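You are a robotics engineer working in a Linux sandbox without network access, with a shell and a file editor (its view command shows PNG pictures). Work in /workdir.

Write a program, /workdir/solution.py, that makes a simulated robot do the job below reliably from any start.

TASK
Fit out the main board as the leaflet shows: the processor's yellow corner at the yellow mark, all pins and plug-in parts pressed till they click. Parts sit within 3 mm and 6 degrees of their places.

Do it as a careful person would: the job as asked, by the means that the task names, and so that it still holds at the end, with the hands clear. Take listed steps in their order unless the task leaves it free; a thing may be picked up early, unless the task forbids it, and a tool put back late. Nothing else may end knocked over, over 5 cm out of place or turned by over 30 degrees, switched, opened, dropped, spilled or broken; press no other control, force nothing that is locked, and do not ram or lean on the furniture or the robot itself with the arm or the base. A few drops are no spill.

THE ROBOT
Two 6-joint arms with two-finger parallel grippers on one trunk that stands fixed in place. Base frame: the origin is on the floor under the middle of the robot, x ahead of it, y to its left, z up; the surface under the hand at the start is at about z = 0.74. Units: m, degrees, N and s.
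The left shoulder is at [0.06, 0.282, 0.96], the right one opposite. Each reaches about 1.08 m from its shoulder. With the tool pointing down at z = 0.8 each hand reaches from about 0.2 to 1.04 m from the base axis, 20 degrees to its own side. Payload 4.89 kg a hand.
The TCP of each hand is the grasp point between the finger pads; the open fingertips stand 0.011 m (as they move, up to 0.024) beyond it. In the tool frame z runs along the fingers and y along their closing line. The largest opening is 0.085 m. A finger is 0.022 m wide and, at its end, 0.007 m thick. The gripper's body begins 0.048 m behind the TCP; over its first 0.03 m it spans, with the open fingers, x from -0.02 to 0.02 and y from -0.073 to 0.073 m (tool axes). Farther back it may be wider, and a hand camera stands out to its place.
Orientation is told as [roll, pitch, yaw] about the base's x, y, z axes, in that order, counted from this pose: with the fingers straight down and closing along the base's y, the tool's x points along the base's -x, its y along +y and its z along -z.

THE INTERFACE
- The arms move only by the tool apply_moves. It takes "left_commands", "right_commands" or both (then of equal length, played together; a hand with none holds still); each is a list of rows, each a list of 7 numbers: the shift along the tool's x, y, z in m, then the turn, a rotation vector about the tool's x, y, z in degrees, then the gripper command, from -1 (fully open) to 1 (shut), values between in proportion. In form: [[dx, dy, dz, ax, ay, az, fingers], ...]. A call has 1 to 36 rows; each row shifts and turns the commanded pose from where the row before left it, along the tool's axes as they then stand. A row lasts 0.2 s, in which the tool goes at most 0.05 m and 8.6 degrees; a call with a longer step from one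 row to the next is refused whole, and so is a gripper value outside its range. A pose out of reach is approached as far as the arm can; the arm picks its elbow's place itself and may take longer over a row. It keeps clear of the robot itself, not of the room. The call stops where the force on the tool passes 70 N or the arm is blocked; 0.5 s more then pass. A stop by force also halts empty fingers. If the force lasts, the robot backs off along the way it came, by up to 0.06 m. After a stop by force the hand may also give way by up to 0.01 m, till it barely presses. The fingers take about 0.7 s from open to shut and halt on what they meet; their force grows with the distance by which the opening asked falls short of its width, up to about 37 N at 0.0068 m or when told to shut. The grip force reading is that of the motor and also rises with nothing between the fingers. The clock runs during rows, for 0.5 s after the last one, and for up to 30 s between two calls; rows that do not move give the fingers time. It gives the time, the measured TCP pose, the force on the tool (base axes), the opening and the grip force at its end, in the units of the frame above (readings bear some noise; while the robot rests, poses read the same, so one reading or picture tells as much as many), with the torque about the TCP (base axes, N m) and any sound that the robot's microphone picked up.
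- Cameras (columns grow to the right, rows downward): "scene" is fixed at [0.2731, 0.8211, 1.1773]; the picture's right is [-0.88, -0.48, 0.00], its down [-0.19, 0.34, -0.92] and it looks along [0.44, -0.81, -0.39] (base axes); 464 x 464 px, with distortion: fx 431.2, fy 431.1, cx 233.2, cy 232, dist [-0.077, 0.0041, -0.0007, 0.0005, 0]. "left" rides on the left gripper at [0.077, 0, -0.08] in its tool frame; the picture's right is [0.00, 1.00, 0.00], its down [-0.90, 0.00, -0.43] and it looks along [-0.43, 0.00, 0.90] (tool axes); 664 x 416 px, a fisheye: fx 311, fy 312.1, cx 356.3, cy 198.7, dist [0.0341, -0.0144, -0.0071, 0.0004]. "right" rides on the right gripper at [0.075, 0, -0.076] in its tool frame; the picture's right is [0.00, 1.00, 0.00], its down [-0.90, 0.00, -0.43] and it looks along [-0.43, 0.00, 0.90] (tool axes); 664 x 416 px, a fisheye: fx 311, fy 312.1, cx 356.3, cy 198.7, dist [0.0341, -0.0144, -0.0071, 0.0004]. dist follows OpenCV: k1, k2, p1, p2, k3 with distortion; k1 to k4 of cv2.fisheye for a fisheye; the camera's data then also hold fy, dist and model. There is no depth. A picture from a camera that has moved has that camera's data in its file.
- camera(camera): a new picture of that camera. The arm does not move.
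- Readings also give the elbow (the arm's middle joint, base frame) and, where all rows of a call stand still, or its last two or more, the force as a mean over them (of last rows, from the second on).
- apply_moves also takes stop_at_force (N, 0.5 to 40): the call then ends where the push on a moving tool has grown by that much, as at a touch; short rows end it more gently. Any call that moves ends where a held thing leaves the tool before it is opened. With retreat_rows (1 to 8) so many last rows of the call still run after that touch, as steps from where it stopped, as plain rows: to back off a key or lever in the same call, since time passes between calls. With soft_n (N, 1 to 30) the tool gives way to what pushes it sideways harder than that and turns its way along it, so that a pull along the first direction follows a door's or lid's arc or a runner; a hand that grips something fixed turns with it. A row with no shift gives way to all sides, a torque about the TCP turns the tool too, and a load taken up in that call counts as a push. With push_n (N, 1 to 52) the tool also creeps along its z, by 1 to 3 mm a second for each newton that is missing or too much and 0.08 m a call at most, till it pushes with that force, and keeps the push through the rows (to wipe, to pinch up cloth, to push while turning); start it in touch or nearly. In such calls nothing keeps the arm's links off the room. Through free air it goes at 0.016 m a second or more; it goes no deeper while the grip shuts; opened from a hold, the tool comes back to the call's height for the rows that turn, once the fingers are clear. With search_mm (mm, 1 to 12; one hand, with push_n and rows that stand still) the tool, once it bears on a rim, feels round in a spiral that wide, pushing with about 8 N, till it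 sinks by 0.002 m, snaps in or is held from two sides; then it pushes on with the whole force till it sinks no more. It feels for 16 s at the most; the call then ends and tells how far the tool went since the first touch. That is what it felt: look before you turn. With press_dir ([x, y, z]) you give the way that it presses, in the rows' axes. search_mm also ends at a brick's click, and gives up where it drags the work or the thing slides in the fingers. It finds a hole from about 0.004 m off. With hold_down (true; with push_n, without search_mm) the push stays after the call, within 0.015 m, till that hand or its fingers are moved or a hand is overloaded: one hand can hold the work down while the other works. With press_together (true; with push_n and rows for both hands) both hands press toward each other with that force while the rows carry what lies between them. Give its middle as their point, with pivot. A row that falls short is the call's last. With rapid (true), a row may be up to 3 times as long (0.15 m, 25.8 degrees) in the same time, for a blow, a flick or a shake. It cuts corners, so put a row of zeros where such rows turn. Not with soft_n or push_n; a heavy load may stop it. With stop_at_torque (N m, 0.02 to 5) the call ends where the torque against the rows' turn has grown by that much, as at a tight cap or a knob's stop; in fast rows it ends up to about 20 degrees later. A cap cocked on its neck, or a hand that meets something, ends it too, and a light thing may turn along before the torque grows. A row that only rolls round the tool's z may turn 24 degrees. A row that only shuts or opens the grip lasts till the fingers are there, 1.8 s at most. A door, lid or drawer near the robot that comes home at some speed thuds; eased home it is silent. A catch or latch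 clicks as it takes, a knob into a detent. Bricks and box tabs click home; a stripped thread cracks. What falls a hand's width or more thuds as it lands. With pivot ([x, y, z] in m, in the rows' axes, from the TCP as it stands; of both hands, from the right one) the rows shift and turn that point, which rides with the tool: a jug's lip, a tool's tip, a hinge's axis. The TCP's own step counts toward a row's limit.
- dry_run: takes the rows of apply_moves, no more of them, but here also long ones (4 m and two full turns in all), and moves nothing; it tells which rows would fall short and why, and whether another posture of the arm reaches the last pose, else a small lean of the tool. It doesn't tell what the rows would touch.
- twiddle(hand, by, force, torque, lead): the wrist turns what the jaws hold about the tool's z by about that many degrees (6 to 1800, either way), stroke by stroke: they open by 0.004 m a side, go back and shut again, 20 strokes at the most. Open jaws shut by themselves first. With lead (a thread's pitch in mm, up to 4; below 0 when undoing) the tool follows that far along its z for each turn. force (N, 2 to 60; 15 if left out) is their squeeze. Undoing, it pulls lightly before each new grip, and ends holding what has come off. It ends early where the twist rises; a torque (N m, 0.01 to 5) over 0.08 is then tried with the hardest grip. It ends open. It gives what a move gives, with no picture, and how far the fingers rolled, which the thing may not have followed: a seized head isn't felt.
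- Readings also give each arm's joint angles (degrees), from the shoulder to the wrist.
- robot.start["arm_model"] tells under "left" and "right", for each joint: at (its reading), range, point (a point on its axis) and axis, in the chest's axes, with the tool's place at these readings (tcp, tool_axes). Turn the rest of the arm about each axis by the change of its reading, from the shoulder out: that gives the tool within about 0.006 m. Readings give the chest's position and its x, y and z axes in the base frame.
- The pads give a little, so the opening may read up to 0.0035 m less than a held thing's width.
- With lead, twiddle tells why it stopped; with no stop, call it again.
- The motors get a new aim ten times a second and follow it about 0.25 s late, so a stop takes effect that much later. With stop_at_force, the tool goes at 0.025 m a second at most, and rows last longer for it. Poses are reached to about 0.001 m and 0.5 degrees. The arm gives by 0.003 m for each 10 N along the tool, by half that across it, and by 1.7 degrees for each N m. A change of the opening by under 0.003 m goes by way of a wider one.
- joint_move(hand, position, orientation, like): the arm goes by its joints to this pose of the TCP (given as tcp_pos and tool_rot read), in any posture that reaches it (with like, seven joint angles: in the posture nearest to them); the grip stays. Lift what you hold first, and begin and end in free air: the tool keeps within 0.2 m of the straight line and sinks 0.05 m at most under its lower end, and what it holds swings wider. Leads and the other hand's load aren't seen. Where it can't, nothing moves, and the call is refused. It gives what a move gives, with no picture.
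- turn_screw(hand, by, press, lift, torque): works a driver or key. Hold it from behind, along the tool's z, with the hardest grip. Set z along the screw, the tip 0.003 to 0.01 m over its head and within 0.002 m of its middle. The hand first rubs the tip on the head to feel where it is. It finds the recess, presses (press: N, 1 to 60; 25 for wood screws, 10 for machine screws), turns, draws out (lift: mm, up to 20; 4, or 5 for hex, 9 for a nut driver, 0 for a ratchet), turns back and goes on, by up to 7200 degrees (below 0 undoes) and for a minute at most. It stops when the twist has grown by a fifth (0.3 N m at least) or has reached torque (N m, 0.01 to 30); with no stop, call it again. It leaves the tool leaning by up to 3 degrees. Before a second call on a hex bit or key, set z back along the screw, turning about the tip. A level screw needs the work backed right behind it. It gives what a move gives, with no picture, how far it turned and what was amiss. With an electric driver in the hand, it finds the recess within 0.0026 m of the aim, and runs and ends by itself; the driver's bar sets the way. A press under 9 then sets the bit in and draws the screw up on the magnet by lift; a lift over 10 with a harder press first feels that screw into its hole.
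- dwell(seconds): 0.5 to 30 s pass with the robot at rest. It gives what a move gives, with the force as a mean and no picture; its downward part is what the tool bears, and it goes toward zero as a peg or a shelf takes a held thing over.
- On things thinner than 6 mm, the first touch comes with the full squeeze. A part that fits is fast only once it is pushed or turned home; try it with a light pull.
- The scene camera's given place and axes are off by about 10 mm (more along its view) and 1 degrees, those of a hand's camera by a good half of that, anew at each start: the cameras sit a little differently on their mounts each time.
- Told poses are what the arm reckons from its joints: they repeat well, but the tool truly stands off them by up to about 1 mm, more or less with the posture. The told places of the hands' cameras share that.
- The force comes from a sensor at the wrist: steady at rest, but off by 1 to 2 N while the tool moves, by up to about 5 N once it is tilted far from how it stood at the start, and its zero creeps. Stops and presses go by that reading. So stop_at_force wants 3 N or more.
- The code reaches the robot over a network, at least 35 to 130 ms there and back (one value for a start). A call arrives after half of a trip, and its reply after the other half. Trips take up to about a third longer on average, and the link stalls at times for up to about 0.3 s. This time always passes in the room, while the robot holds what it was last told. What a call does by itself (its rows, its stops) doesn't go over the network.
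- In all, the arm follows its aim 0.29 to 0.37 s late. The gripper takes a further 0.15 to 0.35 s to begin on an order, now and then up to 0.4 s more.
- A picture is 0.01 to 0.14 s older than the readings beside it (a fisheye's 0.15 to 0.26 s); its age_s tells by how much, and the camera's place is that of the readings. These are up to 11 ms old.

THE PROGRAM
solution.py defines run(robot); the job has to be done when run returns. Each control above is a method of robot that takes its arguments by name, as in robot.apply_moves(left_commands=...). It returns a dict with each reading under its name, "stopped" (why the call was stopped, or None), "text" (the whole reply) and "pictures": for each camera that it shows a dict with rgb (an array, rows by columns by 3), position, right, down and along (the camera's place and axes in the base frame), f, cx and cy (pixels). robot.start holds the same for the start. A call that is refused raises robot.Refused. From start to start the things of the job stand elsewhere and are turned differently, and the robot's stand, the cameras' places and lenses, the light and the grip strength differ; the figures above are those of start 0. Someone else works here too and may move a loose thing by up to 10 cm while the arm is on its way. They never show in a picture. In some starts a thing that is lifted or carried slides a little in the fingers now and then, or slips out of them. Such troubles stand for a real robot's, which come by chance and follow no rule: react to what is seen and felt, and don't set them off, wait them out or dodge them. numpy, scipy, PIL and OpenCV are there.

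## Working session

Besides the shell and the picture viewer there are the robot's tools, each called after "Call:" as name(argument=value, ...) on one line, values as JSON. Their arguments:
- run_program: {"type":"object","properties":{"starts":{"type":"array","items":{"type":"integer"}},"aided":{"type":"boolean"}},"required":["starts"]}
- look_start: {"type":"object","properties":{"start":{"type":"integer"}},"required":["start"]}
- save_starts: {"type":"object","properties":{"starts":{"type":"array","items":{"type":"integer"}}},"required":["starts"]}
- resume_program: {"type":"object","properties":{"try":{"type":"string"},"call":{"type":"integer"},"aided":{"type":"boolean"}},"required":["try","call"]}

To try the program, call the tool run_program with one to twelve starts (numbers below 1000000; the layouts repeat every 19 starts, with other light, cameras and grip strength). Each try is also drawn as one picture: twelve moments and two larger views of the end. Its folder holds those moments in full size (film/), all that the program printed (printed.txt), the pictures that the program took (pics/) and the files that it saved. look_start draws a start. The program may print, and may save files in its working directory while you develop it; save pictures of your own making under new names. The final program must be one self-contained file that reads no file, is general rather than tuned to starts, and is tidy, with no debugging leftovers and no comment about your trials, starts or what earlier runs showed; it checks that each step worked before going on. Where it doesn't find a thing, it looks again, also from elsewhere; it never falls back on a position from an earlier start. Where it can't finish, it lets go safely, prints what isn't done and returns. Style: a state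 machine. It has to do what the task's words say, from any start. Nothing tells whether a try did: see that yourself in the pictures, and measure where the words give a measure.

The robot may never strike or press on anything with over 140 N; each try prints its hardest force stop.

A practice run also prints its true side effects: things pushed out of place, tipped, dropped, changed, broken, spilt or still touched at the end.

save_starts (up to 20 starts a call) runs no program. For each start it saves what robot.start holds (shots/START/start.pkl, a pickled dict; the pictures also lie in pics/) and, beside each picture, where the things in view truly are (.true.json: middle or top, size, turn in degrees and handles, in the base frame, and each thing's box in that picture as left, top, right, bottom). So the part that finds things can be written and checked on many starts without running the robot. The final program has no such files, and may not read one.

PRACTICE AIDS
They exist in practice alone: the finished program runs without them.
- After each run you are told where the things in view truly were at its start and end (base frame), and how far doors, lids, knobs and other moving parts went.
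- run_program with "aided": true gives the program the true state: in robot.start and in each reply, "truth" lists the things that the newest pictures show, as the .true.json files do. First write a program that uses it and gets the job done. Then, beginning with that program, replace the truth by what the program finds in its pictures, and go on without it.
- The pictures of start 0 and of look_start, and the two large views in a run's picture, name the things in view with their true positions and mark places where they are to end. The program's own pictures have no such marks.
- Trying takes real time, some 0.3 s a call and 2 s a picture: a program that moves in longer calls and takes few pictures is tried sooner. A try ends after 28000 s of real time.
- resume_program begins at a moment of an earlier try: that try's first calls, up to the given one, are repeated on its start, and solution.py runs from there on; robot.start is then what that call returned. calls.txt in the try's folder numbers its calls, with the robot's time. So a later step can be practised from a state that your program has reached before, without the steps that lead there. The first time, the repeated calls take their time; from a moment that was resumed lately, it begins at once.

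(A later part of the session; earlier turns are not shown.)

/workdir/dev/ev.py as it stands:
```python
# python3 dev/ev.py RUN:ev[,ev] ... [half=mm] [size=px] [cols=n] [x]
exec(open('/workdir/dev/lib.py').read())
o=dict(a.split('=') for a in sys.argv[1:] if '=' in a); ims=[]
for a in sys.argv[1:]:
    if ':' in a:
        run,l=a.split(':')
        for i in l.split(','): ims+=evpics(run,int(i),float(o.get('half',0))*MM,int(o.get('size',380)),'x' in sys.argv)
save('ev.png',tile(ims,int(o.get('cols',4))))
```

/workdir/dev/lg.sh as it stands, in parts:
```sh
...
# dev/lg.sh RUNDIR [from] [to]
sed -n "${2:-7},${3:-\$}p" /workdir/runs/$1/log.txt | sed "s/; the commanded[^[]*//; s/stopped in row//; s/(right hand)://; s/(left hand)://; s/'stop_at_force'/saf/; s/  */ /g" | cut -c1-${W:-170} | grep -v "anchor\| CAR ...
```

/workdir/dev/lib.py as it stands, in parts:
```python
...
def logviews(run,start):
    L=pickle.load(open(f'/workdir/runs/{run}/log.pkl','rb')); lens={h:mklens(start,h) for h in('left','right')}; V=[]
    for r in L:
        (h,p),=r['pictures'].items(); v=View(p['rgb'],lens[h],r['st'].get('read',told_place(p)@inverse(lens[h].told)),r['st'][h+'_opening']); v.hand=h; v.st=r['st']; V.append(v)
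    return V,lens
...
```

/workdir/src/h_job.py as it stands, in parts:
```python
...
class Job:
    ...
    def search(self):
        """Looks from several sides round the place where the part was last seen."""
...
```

```bash
cd /workdir; cat > dev/sb.py <<'E'
# python3 dev/sb.py RUNGLOB [before] [after] [filter]: the log round each setback
import sys,glob,re
b,a=int(sys.argv[2]),int(sys.argv[3]); flt=sys.argv[4] if sys.argv[4:] else ''
for f in sorted(glob.glob('/workdir/runs/'+sys.argv[1]+'/log.txt')):
    L=[re.sub(r' +',' ',re.sub(r"; the commanded[^\[]*|stopped in row|\((right|left) hand\):",'',l.rstrip()).replace("'stop_at_force'",'saf'))[:175] for l in open(f) if not re.search(r'anchor| CARRY| RELEASE| VERIFY| APPROACH| PICK| SEAT|off by',l)]
    keep=set()
    for i,l in enumerate(L):
        if 'RECOVER' in l and re.search(flt,l): keep|=set(range(max(0,i-b),min(len(L),i+a+1)))
    if keep: print('-----',f.split('/')[-2])
    last=-1
    for i in sorted(keep):
        if i>last+1 and last>=0: print('   ...')
        print(L[i]); last=i
E
python3 dev/sb.py '014_start19' 8 8;  python3 dev/sb.py '014_start2[0-2]' 6 6
```

```text
----- 014_start19
 463.4 #222 HAND_OVER w13 tip(-0,0,34) v4.6 t0 g6.5 s0.0 c3.8
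 465.6 #223 l 3 {} moved (0.0 -0.1 0.0) F (-0.4 0.5 0.2) op 22.5/22.6
 474.2 #228 load True (-0.1 -0.2 -1.1)(1.0 0.0 -0.0) ev24 score 0.45/86 truth(0.5 0.7 0.8) tilt 45/44
 478.0 #230 l 6 {saf: 4} moved (0.9 -14.4 -14.5) F (-0.3 -0.8 -0.9) op 22.5/22.6
 480.0 #231 l 3 {} moved (0.2 -0.1 0.1) F (0.1 -1.6 -0.7) op 12.9/0.0
 481.7 #232 r 3 {} moved (0.1 0.0 0.7) F (1.6 0.9 0.0) op 18.3/18.8
 485.2 #233 ALIGN w13 tip(0,-0,34) v4.6 t0 g6.5 s0.0 c3.8
 487.3 #234 l 17 {} moved (56.1 8.5 -22.5) F (0.4 -1.0 -1.2) op 0.0/0.0 7 the held thing left the tool ['heard: thud']
 488.8 #235 RECOVER the push pin slipped out of the fingers
 488.8 #235 SEARCH
 498.3 #240 seek (596.0 -69.6 755.0) None
 507.0 #244 seek (596.0 -69.6 755.0) None
 507.0 #244 SURVEY
 511.7 #245 l 3 {} moved (0.0 0.0 0.0) F (-0.1 0.2 0.4) op 85.2/85.0
 532.4 #262 r 3 {} moved (0.1 -0.1 0.0) F (2.1 0.2 0.2) op 85.2/85.0
 549.8 #278 stock 16 views; missing [] mounts ['(0.0 0.5 4.1)(0.0 0.3 0.2)', '(-5.1 -0.5 14.6)(-0.6 -0.4 0.1)']
 549.8 #278 == CHOOSE [('push pin', (-2.5, 57.5, 0.7))] cpu 99 mem 393
   ...
 772.1 #382 l 3 {} moved (0.0 0.1 0.0) F (1.0 -1.4 0.5) op 26.7/26.6
 775.5 #384 sight True (-0.0 0.2 1.7)(-1.5 -1.4 -9.5) ev41 score 0.56/106
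 775.5 #384 plan left 9.1 [w14 tip(-8,-4,9) v7.1 t1 g6.5 s0.0 c4.8]
 778.5 #385 l 6 {} moved (0.9 1.8 -3.6) F (0.1 0.5 0.7) op 27.3/26.6
 780.9 #386 l 8 {saf: 5} moved (-0.2 0.1 -31.8) F (0.0 0.2 0.9) op 26.7/26.6
 782.8 #387 l 3 {} moved (-0.1 0.0 -0.1) F (-0.1 0.0 1.1) op 14.1/0.0
 784.7 #388 ALIGN w14 tip(-8,-5,9) v7.1 t0 g4.0 s0.0 c4.1
 792.7 #390 l 11 {} moved (-150.9 -158.2 30.3) F (-0.6 0.1 0.4) op 0.0/0.0 11 the held thing left the tool
 794.2 #391 RECOVER the buzzer slipped out of the fingers
 794.2 #391 SEARCH
 806.6 #396 seek (688.5 -8.7 755.0) ('(736.0 6.3 766.4)', 'ev42 score 0.33/71')
 806.6 #396 LOOK
 806.6 #396 plan left 24.3 [w10 tip(0,-3,-5) v2.9 t11 g4.0 s0.0 c13.9] HO [w14 tip(8,4,13) v4.7 t0 g6.5 s0.0 c3.8]
 821.3 #400 l 3 {} moved (0.0 0.1 0.0) F (0.6 -0.3 0.2) op 18.0/18.0
 826.1 #402 sight True (0.6 0.7 1.0)(-0.2 8.6 -0.2) ev43 score 0.40/121
 826.1 #402 plan left 20.6 [w10 tip(0,-4,-5) v4.2 t3 g4.0 s0.0 c10.2] HO [w14 tip(8,4,13) v4.7 t0 g6.5 s0.0 c3.8]
 831.7 #404 l 8 {saf: 5} moved (1.3 -0.1 -31.6) F (0.1 0.5 1.1) op 18.0/18.0
   ...
 922.3 #451 plan left 3.9 [w6 tip(-0,-0,21) v10.3 t1 g6.5 s0.0 c2.8]
 928.0 #454 l 3 {} moved (0.2 -0.4 0.1) F (0.0 -1.1 0.1) op 20.1/19.4
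 931.8 #456 sight True held (-0.4 0.4 1.3)(0.1 -0.8 -0.5) ev50 score 0.66/274 truth(-0.2 -0.4 -0.7) tilt 0/0
 931.8 #456 plan left 3.2 [w6 tip(-0,-0,21) v10.3 t0 g6.5 s0.0 c2.1]
 936.8 #458 l 9 {saf: 5} moved (-0.7 -1.0 -38.8) F (0.4 0.3 1.1) op 20.1/19.4
 938.5 #459 l 3 {} moved (0.0 0.0 0.0) F (0.0 0.0 1.2) op 6.3/0.0
 940.5 #460 ALIGN w6 tip(1,-0,21) v10.3 t0 g6.5 s0.0 c1.1
 943.0 #461 l 16 {} moved (41.5 -89.6 40.2) F (0.3 -1.0 0.6) op 0.0/0.0 10 the held thing left the tool
 944.6 #462 RECOVER the disk module slipped out of the fingers
 944.6 #462 SEARCH
 948.7 #466 seek (720.1 229.7 755.0) ('(721.2 292.5 754.1)', 'ev51 score 0.63/232 truth(-1.2 -0.5 -1.1) tilt 91/90')
 948.7 #466 LOOK
 948.7 #466 plan left 14.6 [w24 tip(0,5,14) v4.7 t1 g6.5 s0.0 c4.9] HO [w6 tip(-0,-0,34) v3.6 t0 g6.5 s0.0 c3.7]
 956.3 #469 l 3 {} moved (0.0 0.1 0.1) F (-0.9 0.1 1.8) op 36.9/37.0
 960.1 #471 sight True (-0.2 0.4 -0.1)(0.4 -0.1 0.8) ev52 score 0.57/371 truth(-0.9 -0.9 -1.0) tilt 91/90
 960.1 #471 plan left 14.1 [w24 tip(0,5,14) v4.7 t1 g6.5 s0.0 c4.4] HO [w6 tip(-0,-0,34) v3.6 t0 g6.5 s0.0 c3.7]
 964.9 #473 l 7 {saf: 5} moved (-0.6 0.6 -26.9) F (0.0 -0.5 1.3) op 36.9/37.0
 966.7 #474 l 3 {} moved (0.0 0.0 0.5) F (0.5 -0.7 1.9) op 24.0/0.0
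 968.6 #475 HAND_OVER w6 tip(-0,-0,34) v3.6 t0 g6.5 s0.0 c3.7
 970.5 #476 r 3 {} moved (0.0 0.0 0.0) F (1.1 0.8 0.5) op 16.8/16.4
 980.3 #481 load True (-0.2 0.2 -0.4)(40.2 116.4 -131.1) ev53 score 0.60/175 truth(-0.9 -0.3 0.1) tilt 43/42
 980.3 #481 RECOVER the disk module has moved in the fingers
 983.7 #482 HAND_OVER w6 tip(-0,-0,34) v3.6 t0 g6.5 s0.0 c3.7
 993.3 #487 load True (-0.1 -0.4 0.0)(-0.5 -0.4 -0.3) ev54 score 0.65/185 truth(-0.8 -0.8 -0.3) tilt 28/27
 996.7 #489 r 5 {saf: 4} moved (4.2 8.4 -15.6) F (0.4 0.4 -0.1) op 16.8/16.4
 998.4 #490 r 3 {} moved (-0.1 -0.2 -0.2) F (-0.3 -0.6 -0.1) op 6.9/0.0
 1000.0 #491 l 3 {} moved (0.0 0.0 0.0) F (-0.9 -1.8 -1.7) op 33.9/34.0
 1003.5 #492 ALIGN w6 tip(0,-0,33) v3.6 t0 g6.5 s0.0 c3.7
 1017.9 #497 load True (-1.0 -0.4 -1.7)(-1.6 -0.8 -179.8) ev55 score 0.62/143 truth(-0.6 0.5 0.2) tilt 1/1
 1017.9 #497 ALIGN w6 tip(0,-0,33) v3.6 t0 g6.5 s0.0 c3.7
----- 014_start20
 370.1 #176 LOOK
 370.1 #176 plan right 45.1 [w9 tip(0,7,22) v2.8 t58 g1.6 s1.3 c36.3] HO [w13 tip(-0,-9,29) v7.0 t0 g6.5 s0.0 c2.8]
 378.1 #179 r 3 {} moved (0.0 0.1 0.0) F (1.4 0.5 0.6) op 11.5/12.0
 384.1 #181 sight True (0.9 -1.0 0.9)(-1.1 1.4 -0.2) ev17 score 0.42/126 truth(-0.7 0.3 0.4) tilt 90/90
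 384.1 #181 plan right 32.1 [w9 tip(0,3,22) v2.9 t45 g1.6 s0.1 c23.2] HO [w13 tip(-0,-9,29) v7.0 t0 g6.5 s0.0 c2.8]
 389.9 #183 r 8 {saf: 5} moved (-12.2 -9.7 -14.5) F (0.3 -2.6 2.1) op 11.5/12.0 6 TOUCH
 389.9 #183 RECOVER the fingers met something on their way to the push pin
 391.6 #184 == CHOOSE [('push pin', (-2.5, 57.5, 0.7))] cpu 90 mem 434
 391.6 #184 LOOK
 391.6 #184 plan right 35.3 [w9 tip(0,3,22) v2.9 t45 g1.6 s0.1 c26.4] HO [w13 tip(-0,-9,29) v7.0 t0 g6.5 s0.0 c2.8]
 403.2 #188 sight True (0.5 0.3 0.5)(-0.2 0.3 0.1) ev18 score 0.38/110 truth(-1.1 0.1 -0.1) tilt 90/90
 403.2 #188 plan right 36.0 [w9 tip(0,3,23) v2.1 t30 g1.6 s0.0 c25.8] HO [w13 tip(-0,-9,29) v7.0 t0 g6.5 s0.0 c2.8]
 409.3 #190 r 7 {saf: 5} moved (-10.6 -8.3 -25.5) F (1.4 0.6 2.2) op 11.5/12.0
----- 014_start21
 317.1 #146 sight True (0.2 -0.1 -0.2)(-0.9 0.9 -1.0) ev14 score 0.47/213 truth(-0.4 0.5 -0.9) tilt 99/98
 317.1 #146 plan right 23.5 [w9 tip(-0,-4,12) v3.7 t11 g2.5 s0.7 c14.2] HO [w13 tip(-1,3,29) v7.0 t0 g6.5 s0.0 c2.4]
 324.7 #148 r 7 {saf: 5} moved (1.6 -4.7 -26.3) F (-0.8 0.1 1.2) op 14.3/13.8 7 TOUCH
 326.0 #149 r 4 {saf: 4} moved (0.0 0.0 0.0) F (-0.7 -0.3 0.9) op 14.3/13.8 3 TOUCH
 328.7 #151 r 3 {} moved (0.5 0.6 3.9) F (-1.5 -0.5 9.1) op 0.0/0.0
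 330.8 #152 r 3 {} moved (-0.1 0.1 0.0) F (-0.7 0.0 0.0) op 14.0/13.8
 330.8 #152 RECOVER the fingers did not close on the push pin as planned
 332.5 #153 == CHOOSE [('push pin', (72.5, 57.5, 0.7))] cpu 84 mem 424
 332.5 #153 LOOK
 332.5 #153 plan right 24.6 [w9 tip(-0,-0,12) v2.3 t25 g2.5 s0.0 c15.0] HO [w13 tip(-0,-9,29) v7.0 t0 g6.5 s0.0 c2.8]
 342.2 #157 sight True (-0.5 -0.0 -0.2)(1.0 -6.6 0.5) ev15 score 0.51/145 truth(0.0 0.5 -0.7) tilt 97/98
 342.2 #157 plan right 25.1 [w9 tip(-0,-2,11) v4.1 t26 g2.5 s0.4 c15.8] HO [w13 tip(-0,-9,33) v6.4 t15 g6.5 s0.0 c3.3]
 350.3 #159 sight True (0.1 -0.0 0.1)(0.6 5.9 -0.6) ev16 score 0.52/215 truth(-0.0 0.5 -0.7) tilt 97/98
   ...
 701.1 #320 l 3 {} moved (0.0 -0.1 0.1) F (-0.1 0.7 0.9) op 26.7/26.6
 706.4 #322 sight True (-0.0 -0.1 2.4)(0.1 -0.8 -10.1) ev38 score 0.51/116
 706.4 #322 plan left 7.6 [w14 tip(8,4,9) v7.1 t1 g6.5 s0.0 c4.8]
 711.7 #324 l 8 {saf: 5} moved (-0.5 0.6 -31.8) F (-0.1 0.6 -0.2) op 26.7/26.6
 713.4 #325 l 3 {} moved (0.0 0.1 -0.1) F (-0.3 0.7 -0.3) op 0.0/0.0
 715.2 #326 l 3 {} moved (0.0 0.0 0.0) F (-0.5 0.4 0.0) op 26.7/26.6
 715.2 #326 RECOVER the fingers did not close on the buzzer as planned
 717.1 #327 == CHOOSE [('buzzer', (-27, 58, 1.0))] cpu 135 mem 437
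 717.1 #327 LOOK
 717.1 #327 plan left 7.7 [w14 tip(-8,-4,9) v7.1 t1 g6.5 s0.0 c4.7]
 725.6 #331 sight False (0.0 -0.0 0.0)(0.0 0.0 0.0) ev39 score 0.01/110
 725.6 #331 SEARCH
 730.9 #335 seek (793.2 502.7 755.0) ('(727.8 465.7 751.7)', 'ev40 score 0.61/74')
----- 014_start22
 308.5 #149 sight True (0.1 0.0 0.0)(-0.1 0.1 0.0) ev15 score 0.41/193 truth(0.0 -0.2 -0.9) tilt 91/90
 308.5 #149 plan right 29.6 [w4 tip(0,-1,0) v1.8 t1 g1.6 s0.0 c22.0] HO [w13 tip(0,-0,26) v8.8 t0 g6.5 s0.0 c1.6]
 314.9 #151 r 6 {saf: 5} moved (-0.5 -0.4 -24.4) F (-0.1 -0.6 2.0) op 8.0/7.4
 316.0 #152 r 3 {saf: 4} moved (-0.1 0.0 0.0) F (0.3 -0.5 0.2) op 8.0/7.4 3 TOUCH
 318.6 #154 r 3 {} moved (0.0 0.0 0.0) F (0.2 -0.6 0.3) op 0.0/0.0
 320.3 #155 r 3 {} moved (0.0 0.0 0.0) F (0.4 -0.4 0.1) op 8.0/7.4
 320.3 #155 RECOVER the fingers did not close on the push pin as planned
 322.1 #156 == CHOOSE [('push pin', (72.5, 57.5, 0.7))] cpu 88 mem 420
 322.1 #156 LOOK
 322.1 #156 plan right 30.1 [w13 tip(-0,-6,33) v6.3 t1 g2.5 s0.0 c8.1]
 329.1 #159 r 3 {} moved (-0.7 1.0 -0.2) F (-0.8 -0.8 0.8) op 18.1/17.6
 332.5 #161 sight True (0.4 -0.0 0.2)(-6.6 -1.3 1.5) ev16 score 0.39/129 truth(-1.4 -1.1 -0.2) tilt 92/90
 332.5 #161 plan right 31.3 [w13 tip(-0,-4,33) v4.1 t7 g2.5 s0.0 c9.3]
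   ...
 544.1 #261 r 7 {saf: 5} moved (-3.7 -6.3 -26.3) F (0.4 -0.2 -0.2) op 17.3/17.2
 545.3 #262 r 3 {saf: 4} moved (-0.6 1.1 -1.0) F (1.0 -0.6 -0.2) op 17.7/17.2
 548.0 #264 r 3 {} moved (-0.1 0.0 0.1) F (0.6 -0.3 0.1) op 4.4/0.0
 549.8 #265 HAND_OVER w13 tip(0,0,26) v8.8 t0 g6.5 s0.0 c1.6
 551.3 #266 l 3 {} moved (0.1 0.0 0.0) F (0.8 -1.6 0.8) op 22.4/22.6
 553.6 #267 r 34 {} moved (17.0 25.0 35.3) F (0.4 -0.3 -0.4) op 0.0/0.0 9 the held thing left the tool ['heard: thud']
 555.0 #268 RECOVER the push pin slipped out of the fingers
 555.0 #268 SEARCH
 560.0 #272 seek (425.6 -229.3 755.0) ('(356.4 -212.2 746.8)', 'ev31 score 0.58/104 truth(-0.4 0.2 0.2) tilt 89/90')
 560.0 #272 LOOK
 560.0 #272 plan right 22.2 [w4 tip(-2,0,0) v2.6 t13 g6.5 s0.0 c14.6] HO [w13 tip(0,0,26) v8.8 t0 g6.5 s0.0 c1.6]
 566.2 #275 r 3 {} moved (0.2 -0.1 -1.2) F (0.4 -1.4 -1.4) op 16.7/17.2
 570.0 #277 sight True (0.0 0.2 0.3)(63.1 -49.4 0.4) ev32 score 0.53/145 truth(-0.4 -0.0 -0.1) tilt 90/90
   ...
 645.4 #315 sight True (0.3 0.6 1.0)(1.3 0.1 -0.1) ev38 score 0.68/548 truth(-0.3 -0.1 -0.2) tilt 1/0
 645.4 #315 plan left 3.1 [w50 tip(-0,0,6) v8.5 t1 g6.5 s0.0 c2.1]
 650.7 #317 l 9 {saf: 5} moved (0.0 1.1 -36.8) F (-0.4 -0.6 -0.1) op 63.3/63.0
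 652.5 #318 l 3 {} moved (0.0 0.0 -0.1) F (0.1 -0.6 -0.1) op 50.0/0.0
 654.3 #319 ALIGN w50 tip(0,-0,5) v8.5 t0 g1.6 s0.0 c9.0
 662.5 #321 l 28 {} moved (1.7 -69.1 59.0) F (-0.9 -0.4 -0.4) op 0.0/0.0 9 the held thing left the tool
 663.9 #322 RECOVER the narrow heat sink slipped out of the fingers
 663.9 #322 SEARCH
 669.3 #326 seek (692.9 279.3 755.0) ('(691.7 337.8 755.5)', 'ev39 score 0.67/385 truth(-0.7 0.2 0.5) tilt 2/0')
 669.3 #326 LOOK
 669.3 #326 plan left 3.5 [w50 tip(-0,0,6) v8.5 t2 g6.5 s0.0 c2.5]
 676.1 #329 l 3 {} moved (0.0 -0.1 0.1) F (1.3 -2.5 0.4) op 63.3/63.0
 680.0 #330 l 16 {} moved (2.1 -36.6 8.1) F (-0.2 -1.0 -0.1) op 62.9/63.0
   ...
 924.1 #444 l 3 {} moved (0.0 0.0 0.1) F (-0.8 -1.7 -1.0) op 19.9/19.4
 927.1 #446 sight True held (-0.8 0.3 0.4)(0.2 -0.4 -0.4) ev57 score 0.59/210 truth(0.5 0.3 0.1) tilt 0/0
 927.1 #446 plan left 3.2 [w6 tip(-0,-0,21) v10.3 t0 g6.5 s0.0 c2.1]
 932.0 #448 l 9 {saf: 5} moved (0.3 0.3 -39.4) F (-0.2 -1.5 -0.4) op 19.9/19.4
 933.6 #449 l 3 {} moved (0.1 0.0 0.1) F (0.0 -1.4 0.2) op 6.5/0.0
 935.4 #450 ALIGN w6 tip(-0,-0,21) v10.3 t0 g6.5 s0.0 c1.1
 951.7 #455 RECOVER the right hand fell short: None
 951.7 #455 ALIGN w6 tip(-0,-0,21) v10.3 t0 g6.5 s0.0 c1.1
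 958.0 #460 load True (-0.4 -0.3 -0.2)(-0.3 0.6 -0.2) ev58 score 0.59/150 truth(0.6 0.2 -0.0) tilt 0/0
 962.7 #462 l 9 {saf: 4} moved (-0.2 -0.3 -8.8) at (0.1 -0.2 1.5)(-0.1 -0.1 -0.1) F (-0.3 -0.4 1.3) op 6.5/0.0 9 TOUCH
 964.7 #463 l 7 {'push_n': 13, 'soft_n': 2} moved (-0.5 0.0 -1.0) at (-0.2 -0.3 0.5)(-0.2 -0.3 0.0) F (0.2 -0.5 13.8) op 6.5/0.0 ['heard: snap']
 967.2 #464 l 3 {} moved (0.1 -0.1 0.0) F (-0.7 -0.9 -0.8) op 19.9/19.5
 969.4 #467 fitted disk module beside 0.9 height 0.6 tilt 1.2 (-0.8 -0.4 0.5)(-0.8 0.9 -0.4) ev59 score 0.61/262 truth(1.2 0.2 0.2) tilt 1/0
```

```bash
cd /workdir; python3 dev/sb.py '014_start23' 5 14 | cut -c1-150;  python3 dev/sb.py '014_start24' 10 3 | cut -c1-170 | head -75
```

```text
----- 014_start23
 723.6 #346 plan left 6.3 [w3 tip(-0,0,12) v4.1 t0 g6.5 s0.0 c4.0]
 728.1 #348 l 7 {saf: 5} moved (-0.4 -0.4 -27.3) F (-0.8 0.2 0.0) op 16.4/16.2
 730.1 #349 l 3 {} moved (0.1 0.0 -0.1) F (-0.1 -0.3 -0.1) op 3.2/0.0
 732.0 #350 ALIGN w3 tip(0,0,12) v4.1 t0 g6.5 s0.0 c2.1
 747.0 #356 load False (0.0 0.0 0.0)(0.0 0.0 0.0) ev44 score 0.11/24
 747.0 #356 RECOVER the coin cell is not to be made out in the fingers
 747.0 #356 ALIGN w3 tip(0,0,12) v4.1 t0 g6.5 s0.0 c2.1
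 749.6 #359 load False (0.0 0.0 0.0)(0.0 0.0 0.0) ev45 score 0.13/24
 749.6 #359 RECOVER the coin cell is not to be made out in the fingers
 749.6 #359 ALIGN w3 tip(0,0,12) v4.1 t0 g6.5 s0.0 c2.1
 759.5 #363 load False (0.0 0.0 0.0)(0.0 0.0 0.0) ev46 score 0.15/19
 759.5 #363 RECOVER the coin cell is not to be made out in the fingers
 759.5 #363 ALIGN w3 tip(0,0,12) v4.1 t0 g6.5 s0.0 c2.1
 762.2 #366 load False (0.0 0.0 0.0)(0.0 0.0 0.0) ev47 score 0.15/18
 762.2 #366 RECOVER the coin cell is not to be made out in the fingers
 762.2 #366 SET_DOWN
 762.2 #366 RECOVER the coin cell cannot be put down as it is held
 762.2 #366 ALIGN w3 tip(0,0,12) v4.1 t0 g6.5 s0.0 c2.1
 767.0 #370 load True (0.0 0.3 -0.0)(0.0 -0.0 -0.0) ev48 score 0.31/16
 771.7 #372 l 11 {saf: 4} moved (-0.8 0.2 -6.9) at (-0.1 -0.1 6.8)(-0.3 -0.0 0.0) F (-0.3 0.2 -1.2) op 3.2/0.0 7 TOUCH
 773.9 #373 l 7 {'push_n': 13, 'soft_n': 2} moved (0.2 -0.1 -6.4) at (0.1 -0.2 0.4)(-0.3 -0.0 0.0) F (-3.4 1.2 10.3) op 3.2/0.0 ['heard: snap']
 776.1 #374 l 3 {} moved (0.0 0.0 0.0) F (-0.9 0.4 0.0) op 16.0/16.2
 778.0 #377 fitted coin cell beside 0.0 height -0.1 tilt 0.4 (0.0 0.0 -0.1)(-0.0 0.4 -0.3) ev49 score 0.57/40
 778.0 #377 == CHOOSE [('disk module', (-97, -79, 0.7))] cpu 134 mem 392
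 778.0 #377 LOOK
 778.0 #377 plan left 3.2 [w6 tip(-0,-0,21) v10.3 t0 g6.5 s0.0 c2.1]
 785.0 #380 l 3 {} moved (0.1 -0.1 0.0) F (-0.7 -1.2 0.8) op 20.0/19.4
 788.4 #382 sight True held (-0.1 0.9 0.7)(0.1 -0.3 0.4) ev50 score 0.59/193 truth(-0.1 -0.5 -0.2) tilt 0/0
 788.4 #382 plan left 3.2 [w6 tip(-0,-0,21) v10.3 t0 g6.5 s0.0 c2.1]
 793.4 #384 l 9 {saf: 5} moved (0.3 -1.2 -39.2) F (-0.1 0.8 -0.2) op 20.0/19.4
 795.2 #385 l 3 {} moved (0.0 0.0 -0.1) F (-0.4 0.5 -0.5) op 6.4/0.0
----- 014_start24
 1005.2 #471 plan left 17.1 [w56 tip(6,14,28) v5.5 t6 g6.5 s0.0 c3.9] HO [w2 tip(0,-13,46) v6.2 t0 g6.5 s0.0 c6.4]
 1019.0 #475 l 3 {} moved (0.1 0.0 0.1) F (-0.6 -0.2 -2.4) op 69.4/69.0
 1024.2 #477 sight True (-0.7 1.2 1.8)(0.6 1.7 -0.1) ev57 score 0.35/467 truth(-0.1 0.0 -1.0) tilt 90/90
 1024.2 #477 plan left 15.2 [w56 tip(6,20,28) v5.8 t8 g6.5 s0.0 c3.5] HO [w3 tip(1,-5,33) v6.5 t15 g6.5 s0.0 c5.7]
 1029.3 #479 l 8 {saf: 5} moved (-4.8 0.1 -32.0) F (-0.3 0.1 0.1) op 69.4/69.0
 1031.2 #480 l 3 {} moved (0.0 0.1 0.1) F (-0.2 0.3 0.1) op 56.1/0.0
 1033.1 #481 HAND_OVER w3 tip(1,-5,33) v6.5 t15 g6.5 s0.0 c5.7
 1035.1 #482 r 3 {} moved (0.0 0.0 0.0) F (0.5 0.1 -0.1) op 12.9/13.1
 1043.5 #484 l 22 {} moved (-148.9 -388.4 81.7) F (0.2 0.5 -2.8) op 6.1/0.0 17 the held thing left the tool
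 1045.0 #485 l 4 {} moved (1.8 1.3 1.1) F (-0.2 0.7 -1.1) op 0.0/0.0
 1045.0 #485 RECOVER the sound card slipped out of the fingers
 1045.0 #485 SEARCH
 1056.8 #490 seek (644.2 -6.4 755.0) ('(676.0 -35.5 758.7)', 'ev58 score 0.43/285 truth(1.0 -4.5 1.3) tilt 60/125')
 1056.8 #490 LOOK
   ...
 1224.6 #588 sight True (0.4 -0.6 3.1)(5.4 1.2 1.1) ev63 score 0.60/356 truth(-0.6 -0.0 0.5) tilt 125/125
 1224.6 #588 plan right 72.8 [w56 tip(5,-30,28) v2.0 t26 g1.6 s1.3 c63.3] HO [w2 tip(0,3,46) v6.2 t0 g6.5 s0.0 c2.2]
 1228.7 #589 r 3 {} moved (0.0 0.0 0.1) F (0.4 -0.2 1.1) op 58.8/59.2
 1233.4 #591 sight True (-0.2 -0.0 -0.1)(0.1 0.1 -0.0) ev64 score 0.60/514 truth(-0.4 0.0 0.6) tilt 125/125
 1233.4 #591 plan right 78.0 [w56 tip(5,-30,28) v2.0 t26 g1.6 s1.4 c68.5] HO [w2 tip(0,3,46) v6.2 t0 g6.5 s0.0 c2.2]
 1240.8 #593 r 6 {saf: 5} moved (-6.3 9.7 -22.0) F (-0.4 0.5 0.0) op 58.8/59.2
 1242.1 #594 r 3 {saf: 4} moved (-0.2 0.2 -0.5) F (-0.5 -0.1 0.7) op 59.2/59.2 3 TOUCH
 1243.2 #595 r 2 {} moved (-0.1 0.0 1.0) F (-0.5 0.2 -0.1) op 58.8/59.2
 1245.6 #596 r 3 {} moved (0.5 2.4 12.1) F (-9.0 5.3 29.4) op 27.5/0.0
 1249.0 #597 r 3 {} moved (-0.4 0.9 3.2) F (-0.6 0.3 -0.1) op 59.2/59.2
 1249.0 #597 RECOVER the fingers did not close on the sound card as planned
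 1250.8 #598 == CHOOSE [('sound card', (-102, 38, 0.7))] cpu 207 mem 441
 1250.8 #598 LOOK
 1250.8 #598 plan right 83.0 [w56 tip(5,-30,28) v2.0 t26 g1.6 s1.4 c73.5] HO [w2 tip(0,3,46) v6.2 t0 g6.5 s0.0 c2.2]
 1260.3 #602 sight True (5.6 -4.7 -2.7)(-6.2 -1.3 0.1) ev65 score 0.48/306 truth(-0.9 -0.3 1.4) tilt 119/121
 1260.3 #602 plan None
 1260.3 #602 RECOVER there is no room to take the sound card
 1260.3 #602 SURVEY
 1282.2 #619 r 3 {} moved (0.1 0.1 0.0) F (-0.3 0.1 -0.1) op 85.3/85.0
 1300.1 #635 stock 16 views; missing [] mounts ['(0.7 1.0 3.8)(-1.1 0.4 0.6)', '(2.2 1.0 -2.3)(-0.4 0.0 0.3)']
 1300.1 #635 == CHOOSE [('sound card', (-102, 38, 0.7))] cpu 221 mem 441
 1300.1 #635 LOOK
 1300.1 #635 plan None
 1314.8 #639 sight True (0.3 -0.3 0.5)(0.0 -0.1 0.1) ev67 score 0.56/379 truth(-0.8 0.3 0.1) tilt 122/121
 1314.8 #639 plan None
 1314.8 #639 RECOVER there is no room to take the sound card
 1314.8 #639 == CHOOSE [('sound card', (-102, 38, 0.7))] cpu 224 mem 441
 1314.8 #639 LOOK
 1314.8 #639 plan None
 1324.0 #643 sight True (0.1 0.0 -0.1)(-0.0 0.2 0.1) ev68 score 0.62/346 truth(-0.9 0.3 0.2) tilt 122/121
 1324.0 #643 plan None
 1324.0 #643 RECOVER there is no room to take the sound card
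 1324.0 #643 == CHOOSE [('sound card', (-102, 38, 0.7))] cpu 227 mem 441
 1324.0 #643 LOOK
 1324.0 #643 plan None
 1331.5 #647 sight True (-0.3 0.3 0.1)(0.2 -0.1 0.1) ev69 score 0.60/386 truth(-0.6 -0.0 0.1) tilt 122/121
 1331.5 #647 plan None
 1331.5 #647 RECOVER there is no room to take the sound card
 1331.5 #647 == CHOOSE [('sound card', (-102, 38, 0.7))] cpu 229 mem 441
 1331.5 #647 LOOK
 1331.5 #647 plan None
 1339.7 #651 sight True (-0.1 0.3 0.2)(-0.2 0.1 -0.2) ev70 score 0.59/373 truth(-0.6 -0.3 -0.2) tilt 122/121
 1339.7 #651 plan None
 1339.7 #651 RECOVER there is no room to take the sound card
 1339.7 #651 SURVEY
 1384.2 #684 stock 16 views; missing [] mounts ['(0.7 1.0 3.8)(-1.1 0.4 0.6)', '(2.2 1.0 -2.3)(-0.4 0.0 0.3)']
 1384.2 #684 == CHOOSE [('sound card', (-102, 38, 0.7))] cpu 243 mem 441
 1384.2 #684 LOOK
 1384.2 #684 plan None
 1398.4 #688 sight True (0.2 0.2 0.9)(1.2 -0.0 0.2) ev72 score 0.63/313 truth(-0.7 -0.2 0.1) tilt 123/121
 1398.4 #688 plan None
 1398.4 #688 RECOVER there is no room to take the sound card
 1398.4 #688 == CHOOSE [('sound card', (-102, 38, 0.7))] cpu 245 mem 441
 1398.4 #688 LOOK
 1398.4 #688 plan None
```

```bash
cd /workdir; python3 dev/ev.py 014_start23:44,48 014_start19:52,53,55 014_start24:68 size=320 cols=5; grep -n "1398.4" -A60 runs/014_start24/log.txt | grep -v "anchor\|off by" | cut -c1-180 | sed -n 8,40p
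```

```text
524- 1405.9 #692    plan right 29.5 [w1 tip(-2,57,70) v2.9 t22 g6.5 s0.0 c21.6] HO [w2 tip(0,-1,46) v6.2 t0 g6.5 s0.0 c1.9]
525- 1405.9 #692   APPROACH  
526- 1410.8 #693      r 3 {} moved (0.0 0.1 0.0)  F (-0.6 0.9 0.5) op 13.9/13.8  
527- 1414.9 #695    sight True  (-1.5 -0.6 8.6)(20.3 3.4 2.6) ev74 score 0.38/600 truth(0.5 -0.6 0.2) tilt 119/121
528- 1414.9 #695    plan right 52.4 [w56 tip(5,-36,28) v2.2 t20 g1.6 s0.9 c44.2] HO [w2 tip(0,3,46) v6.2 t0 g6.5 s0.0 c2.2]
529- 1414.9 #695   APPROACH  
530- 1420.5 #696      r 3 {} moved (0.0 0.0 0.0)  F (1.1 0.1 1.1) op 59.5/59.2  
531- 1425.1 #698    sight True  (0.8 0.3 -4.6)(-9.6 -1.6 -1.1) ev75 score 0.38/429 truth(-0.2 -0.9 4.8) tilt 110/121
532- 1425.1 #698    plan right 39.5 [w1 tip(-5,57,70) v2.3 t26 g6.5 s0.6 c31.5] HO [w2 tip(0,-1,46) v6.2 t0 g6.5 s0.0 c1.9]
533- 1425.1 #698   APPROACH  
534- 1430.9 #699      r 3 {} moved (0.0 -0.1 0.0)  F (0.3 0.8 0.4) op 13.9/13.8  
535- 1435.0 #701    sight True  (0.3 0.1 -0.1)(-0.2 -0.1 -0.1) ev76 score 0.45/405 truth(-0.6 -1.0 4.9) tilt 109/121
536- 1435.0 #701    plan right 37.6 [w1 tip(-5,57,70) v2.3 t26 g6.5 s0.5 c29.7] HO [w2 tip(0,-1,46) v6.2 t0 g6.5 s0.0 c1.9]
537- 1435.0 #701   PICK  
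538- 1440.8 #703      r 8 {'stop_at_force': 5} moved (4.6 -14.2 -30.4)  F (1.2 0.5 1.3) op 13.9/13.8  
539- 1442.1 #704      r 3 {'stop_at_force': 4} moved (1.7 -0.3 -1.8)  F (1.2 0.2 1.7) op 13.9/13.8  
540- 1444.9 #706      r 3 {} moved (0.0 0.0 0.2)  F (1.5 -0.4 1.6) op 1.4/0.0  
541- 1446.8 #707   CARRY  
542- 1446.8 #707   HAND_OVER  w2 tip(0,-1,46) v6.2 t0 g6.5 s0.0 c1.9
543- 1449.4 #708      l 3 {} moved (0.0 0.0 0.1)  F (-1.9 -0.4 0.0) op 11.6/11.6  
544- 1462.7 #713    load True (-0.1 -1.5 0.9)(-3.2 -0.6 1.7) ev77 score 0.50/181 truth(3.2 -1.3 2.1) tilt 59/67
545- 1466.3 #715      l 6 {'stop_at_force': 4} moved (10.7 -17.2 -9.9)  F (-2.9 1.2 -0.8) op 11.6/11.6  
546- 1468.2 #716      l 3 {} moved (-0.1 -0.2 -0.7)  F (-5.2 2.3 -0.9) op 2.0/0.0  
547- 1469.7 #717      r 3 {} moved (-0.7 1.0 0.1)  F (-1.9 1.6 0.8) op 10.9/10.8  
548- 1473.2 #718   CARRY  
549- 1473.2 #718   ALIGN  w2 tip(0,-2,45) v6.2 t0 g6.5 s0.0 c1.9
551- 1487.3 #723    load True (-0.5 0.1 -0.2)(0.3 0.2 0.0) ev78 score 0.49/354 truth(-0.2 0.1 0.4) tilt 1/0
552- 1487.3 #723   SEAT  
553- 1493.5 #725      l 10 {'stop_at_force': 4} moved (-1.2 0.1 -11.7) at (-0.8 0.3 0.5)(0.2 0.1 0.1) F (-1.4 -0.4 -1.3) op 1.7/0.0 stopped in row 10 (left hand): TOUCH; the comman
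554- 1493.5 #725   RELEASE  
555- 1495.2 #726      l 3 {} moved (0.3 -0.1 0.7)  F (-0.4 -1.0 0.1) op 15.0/14.7  
556- 1497.1 #727   VERIFY  
558- 1497.1 #729    fitted sound card beside 0.8 height 0.6 tilt 0.1 (-0.8 -0.0 0.6)(-0.1 -0.0 -0.2) ev79 score 0.48/351 truth(-0.2 -0.0 0.1) tilt 0/0
```

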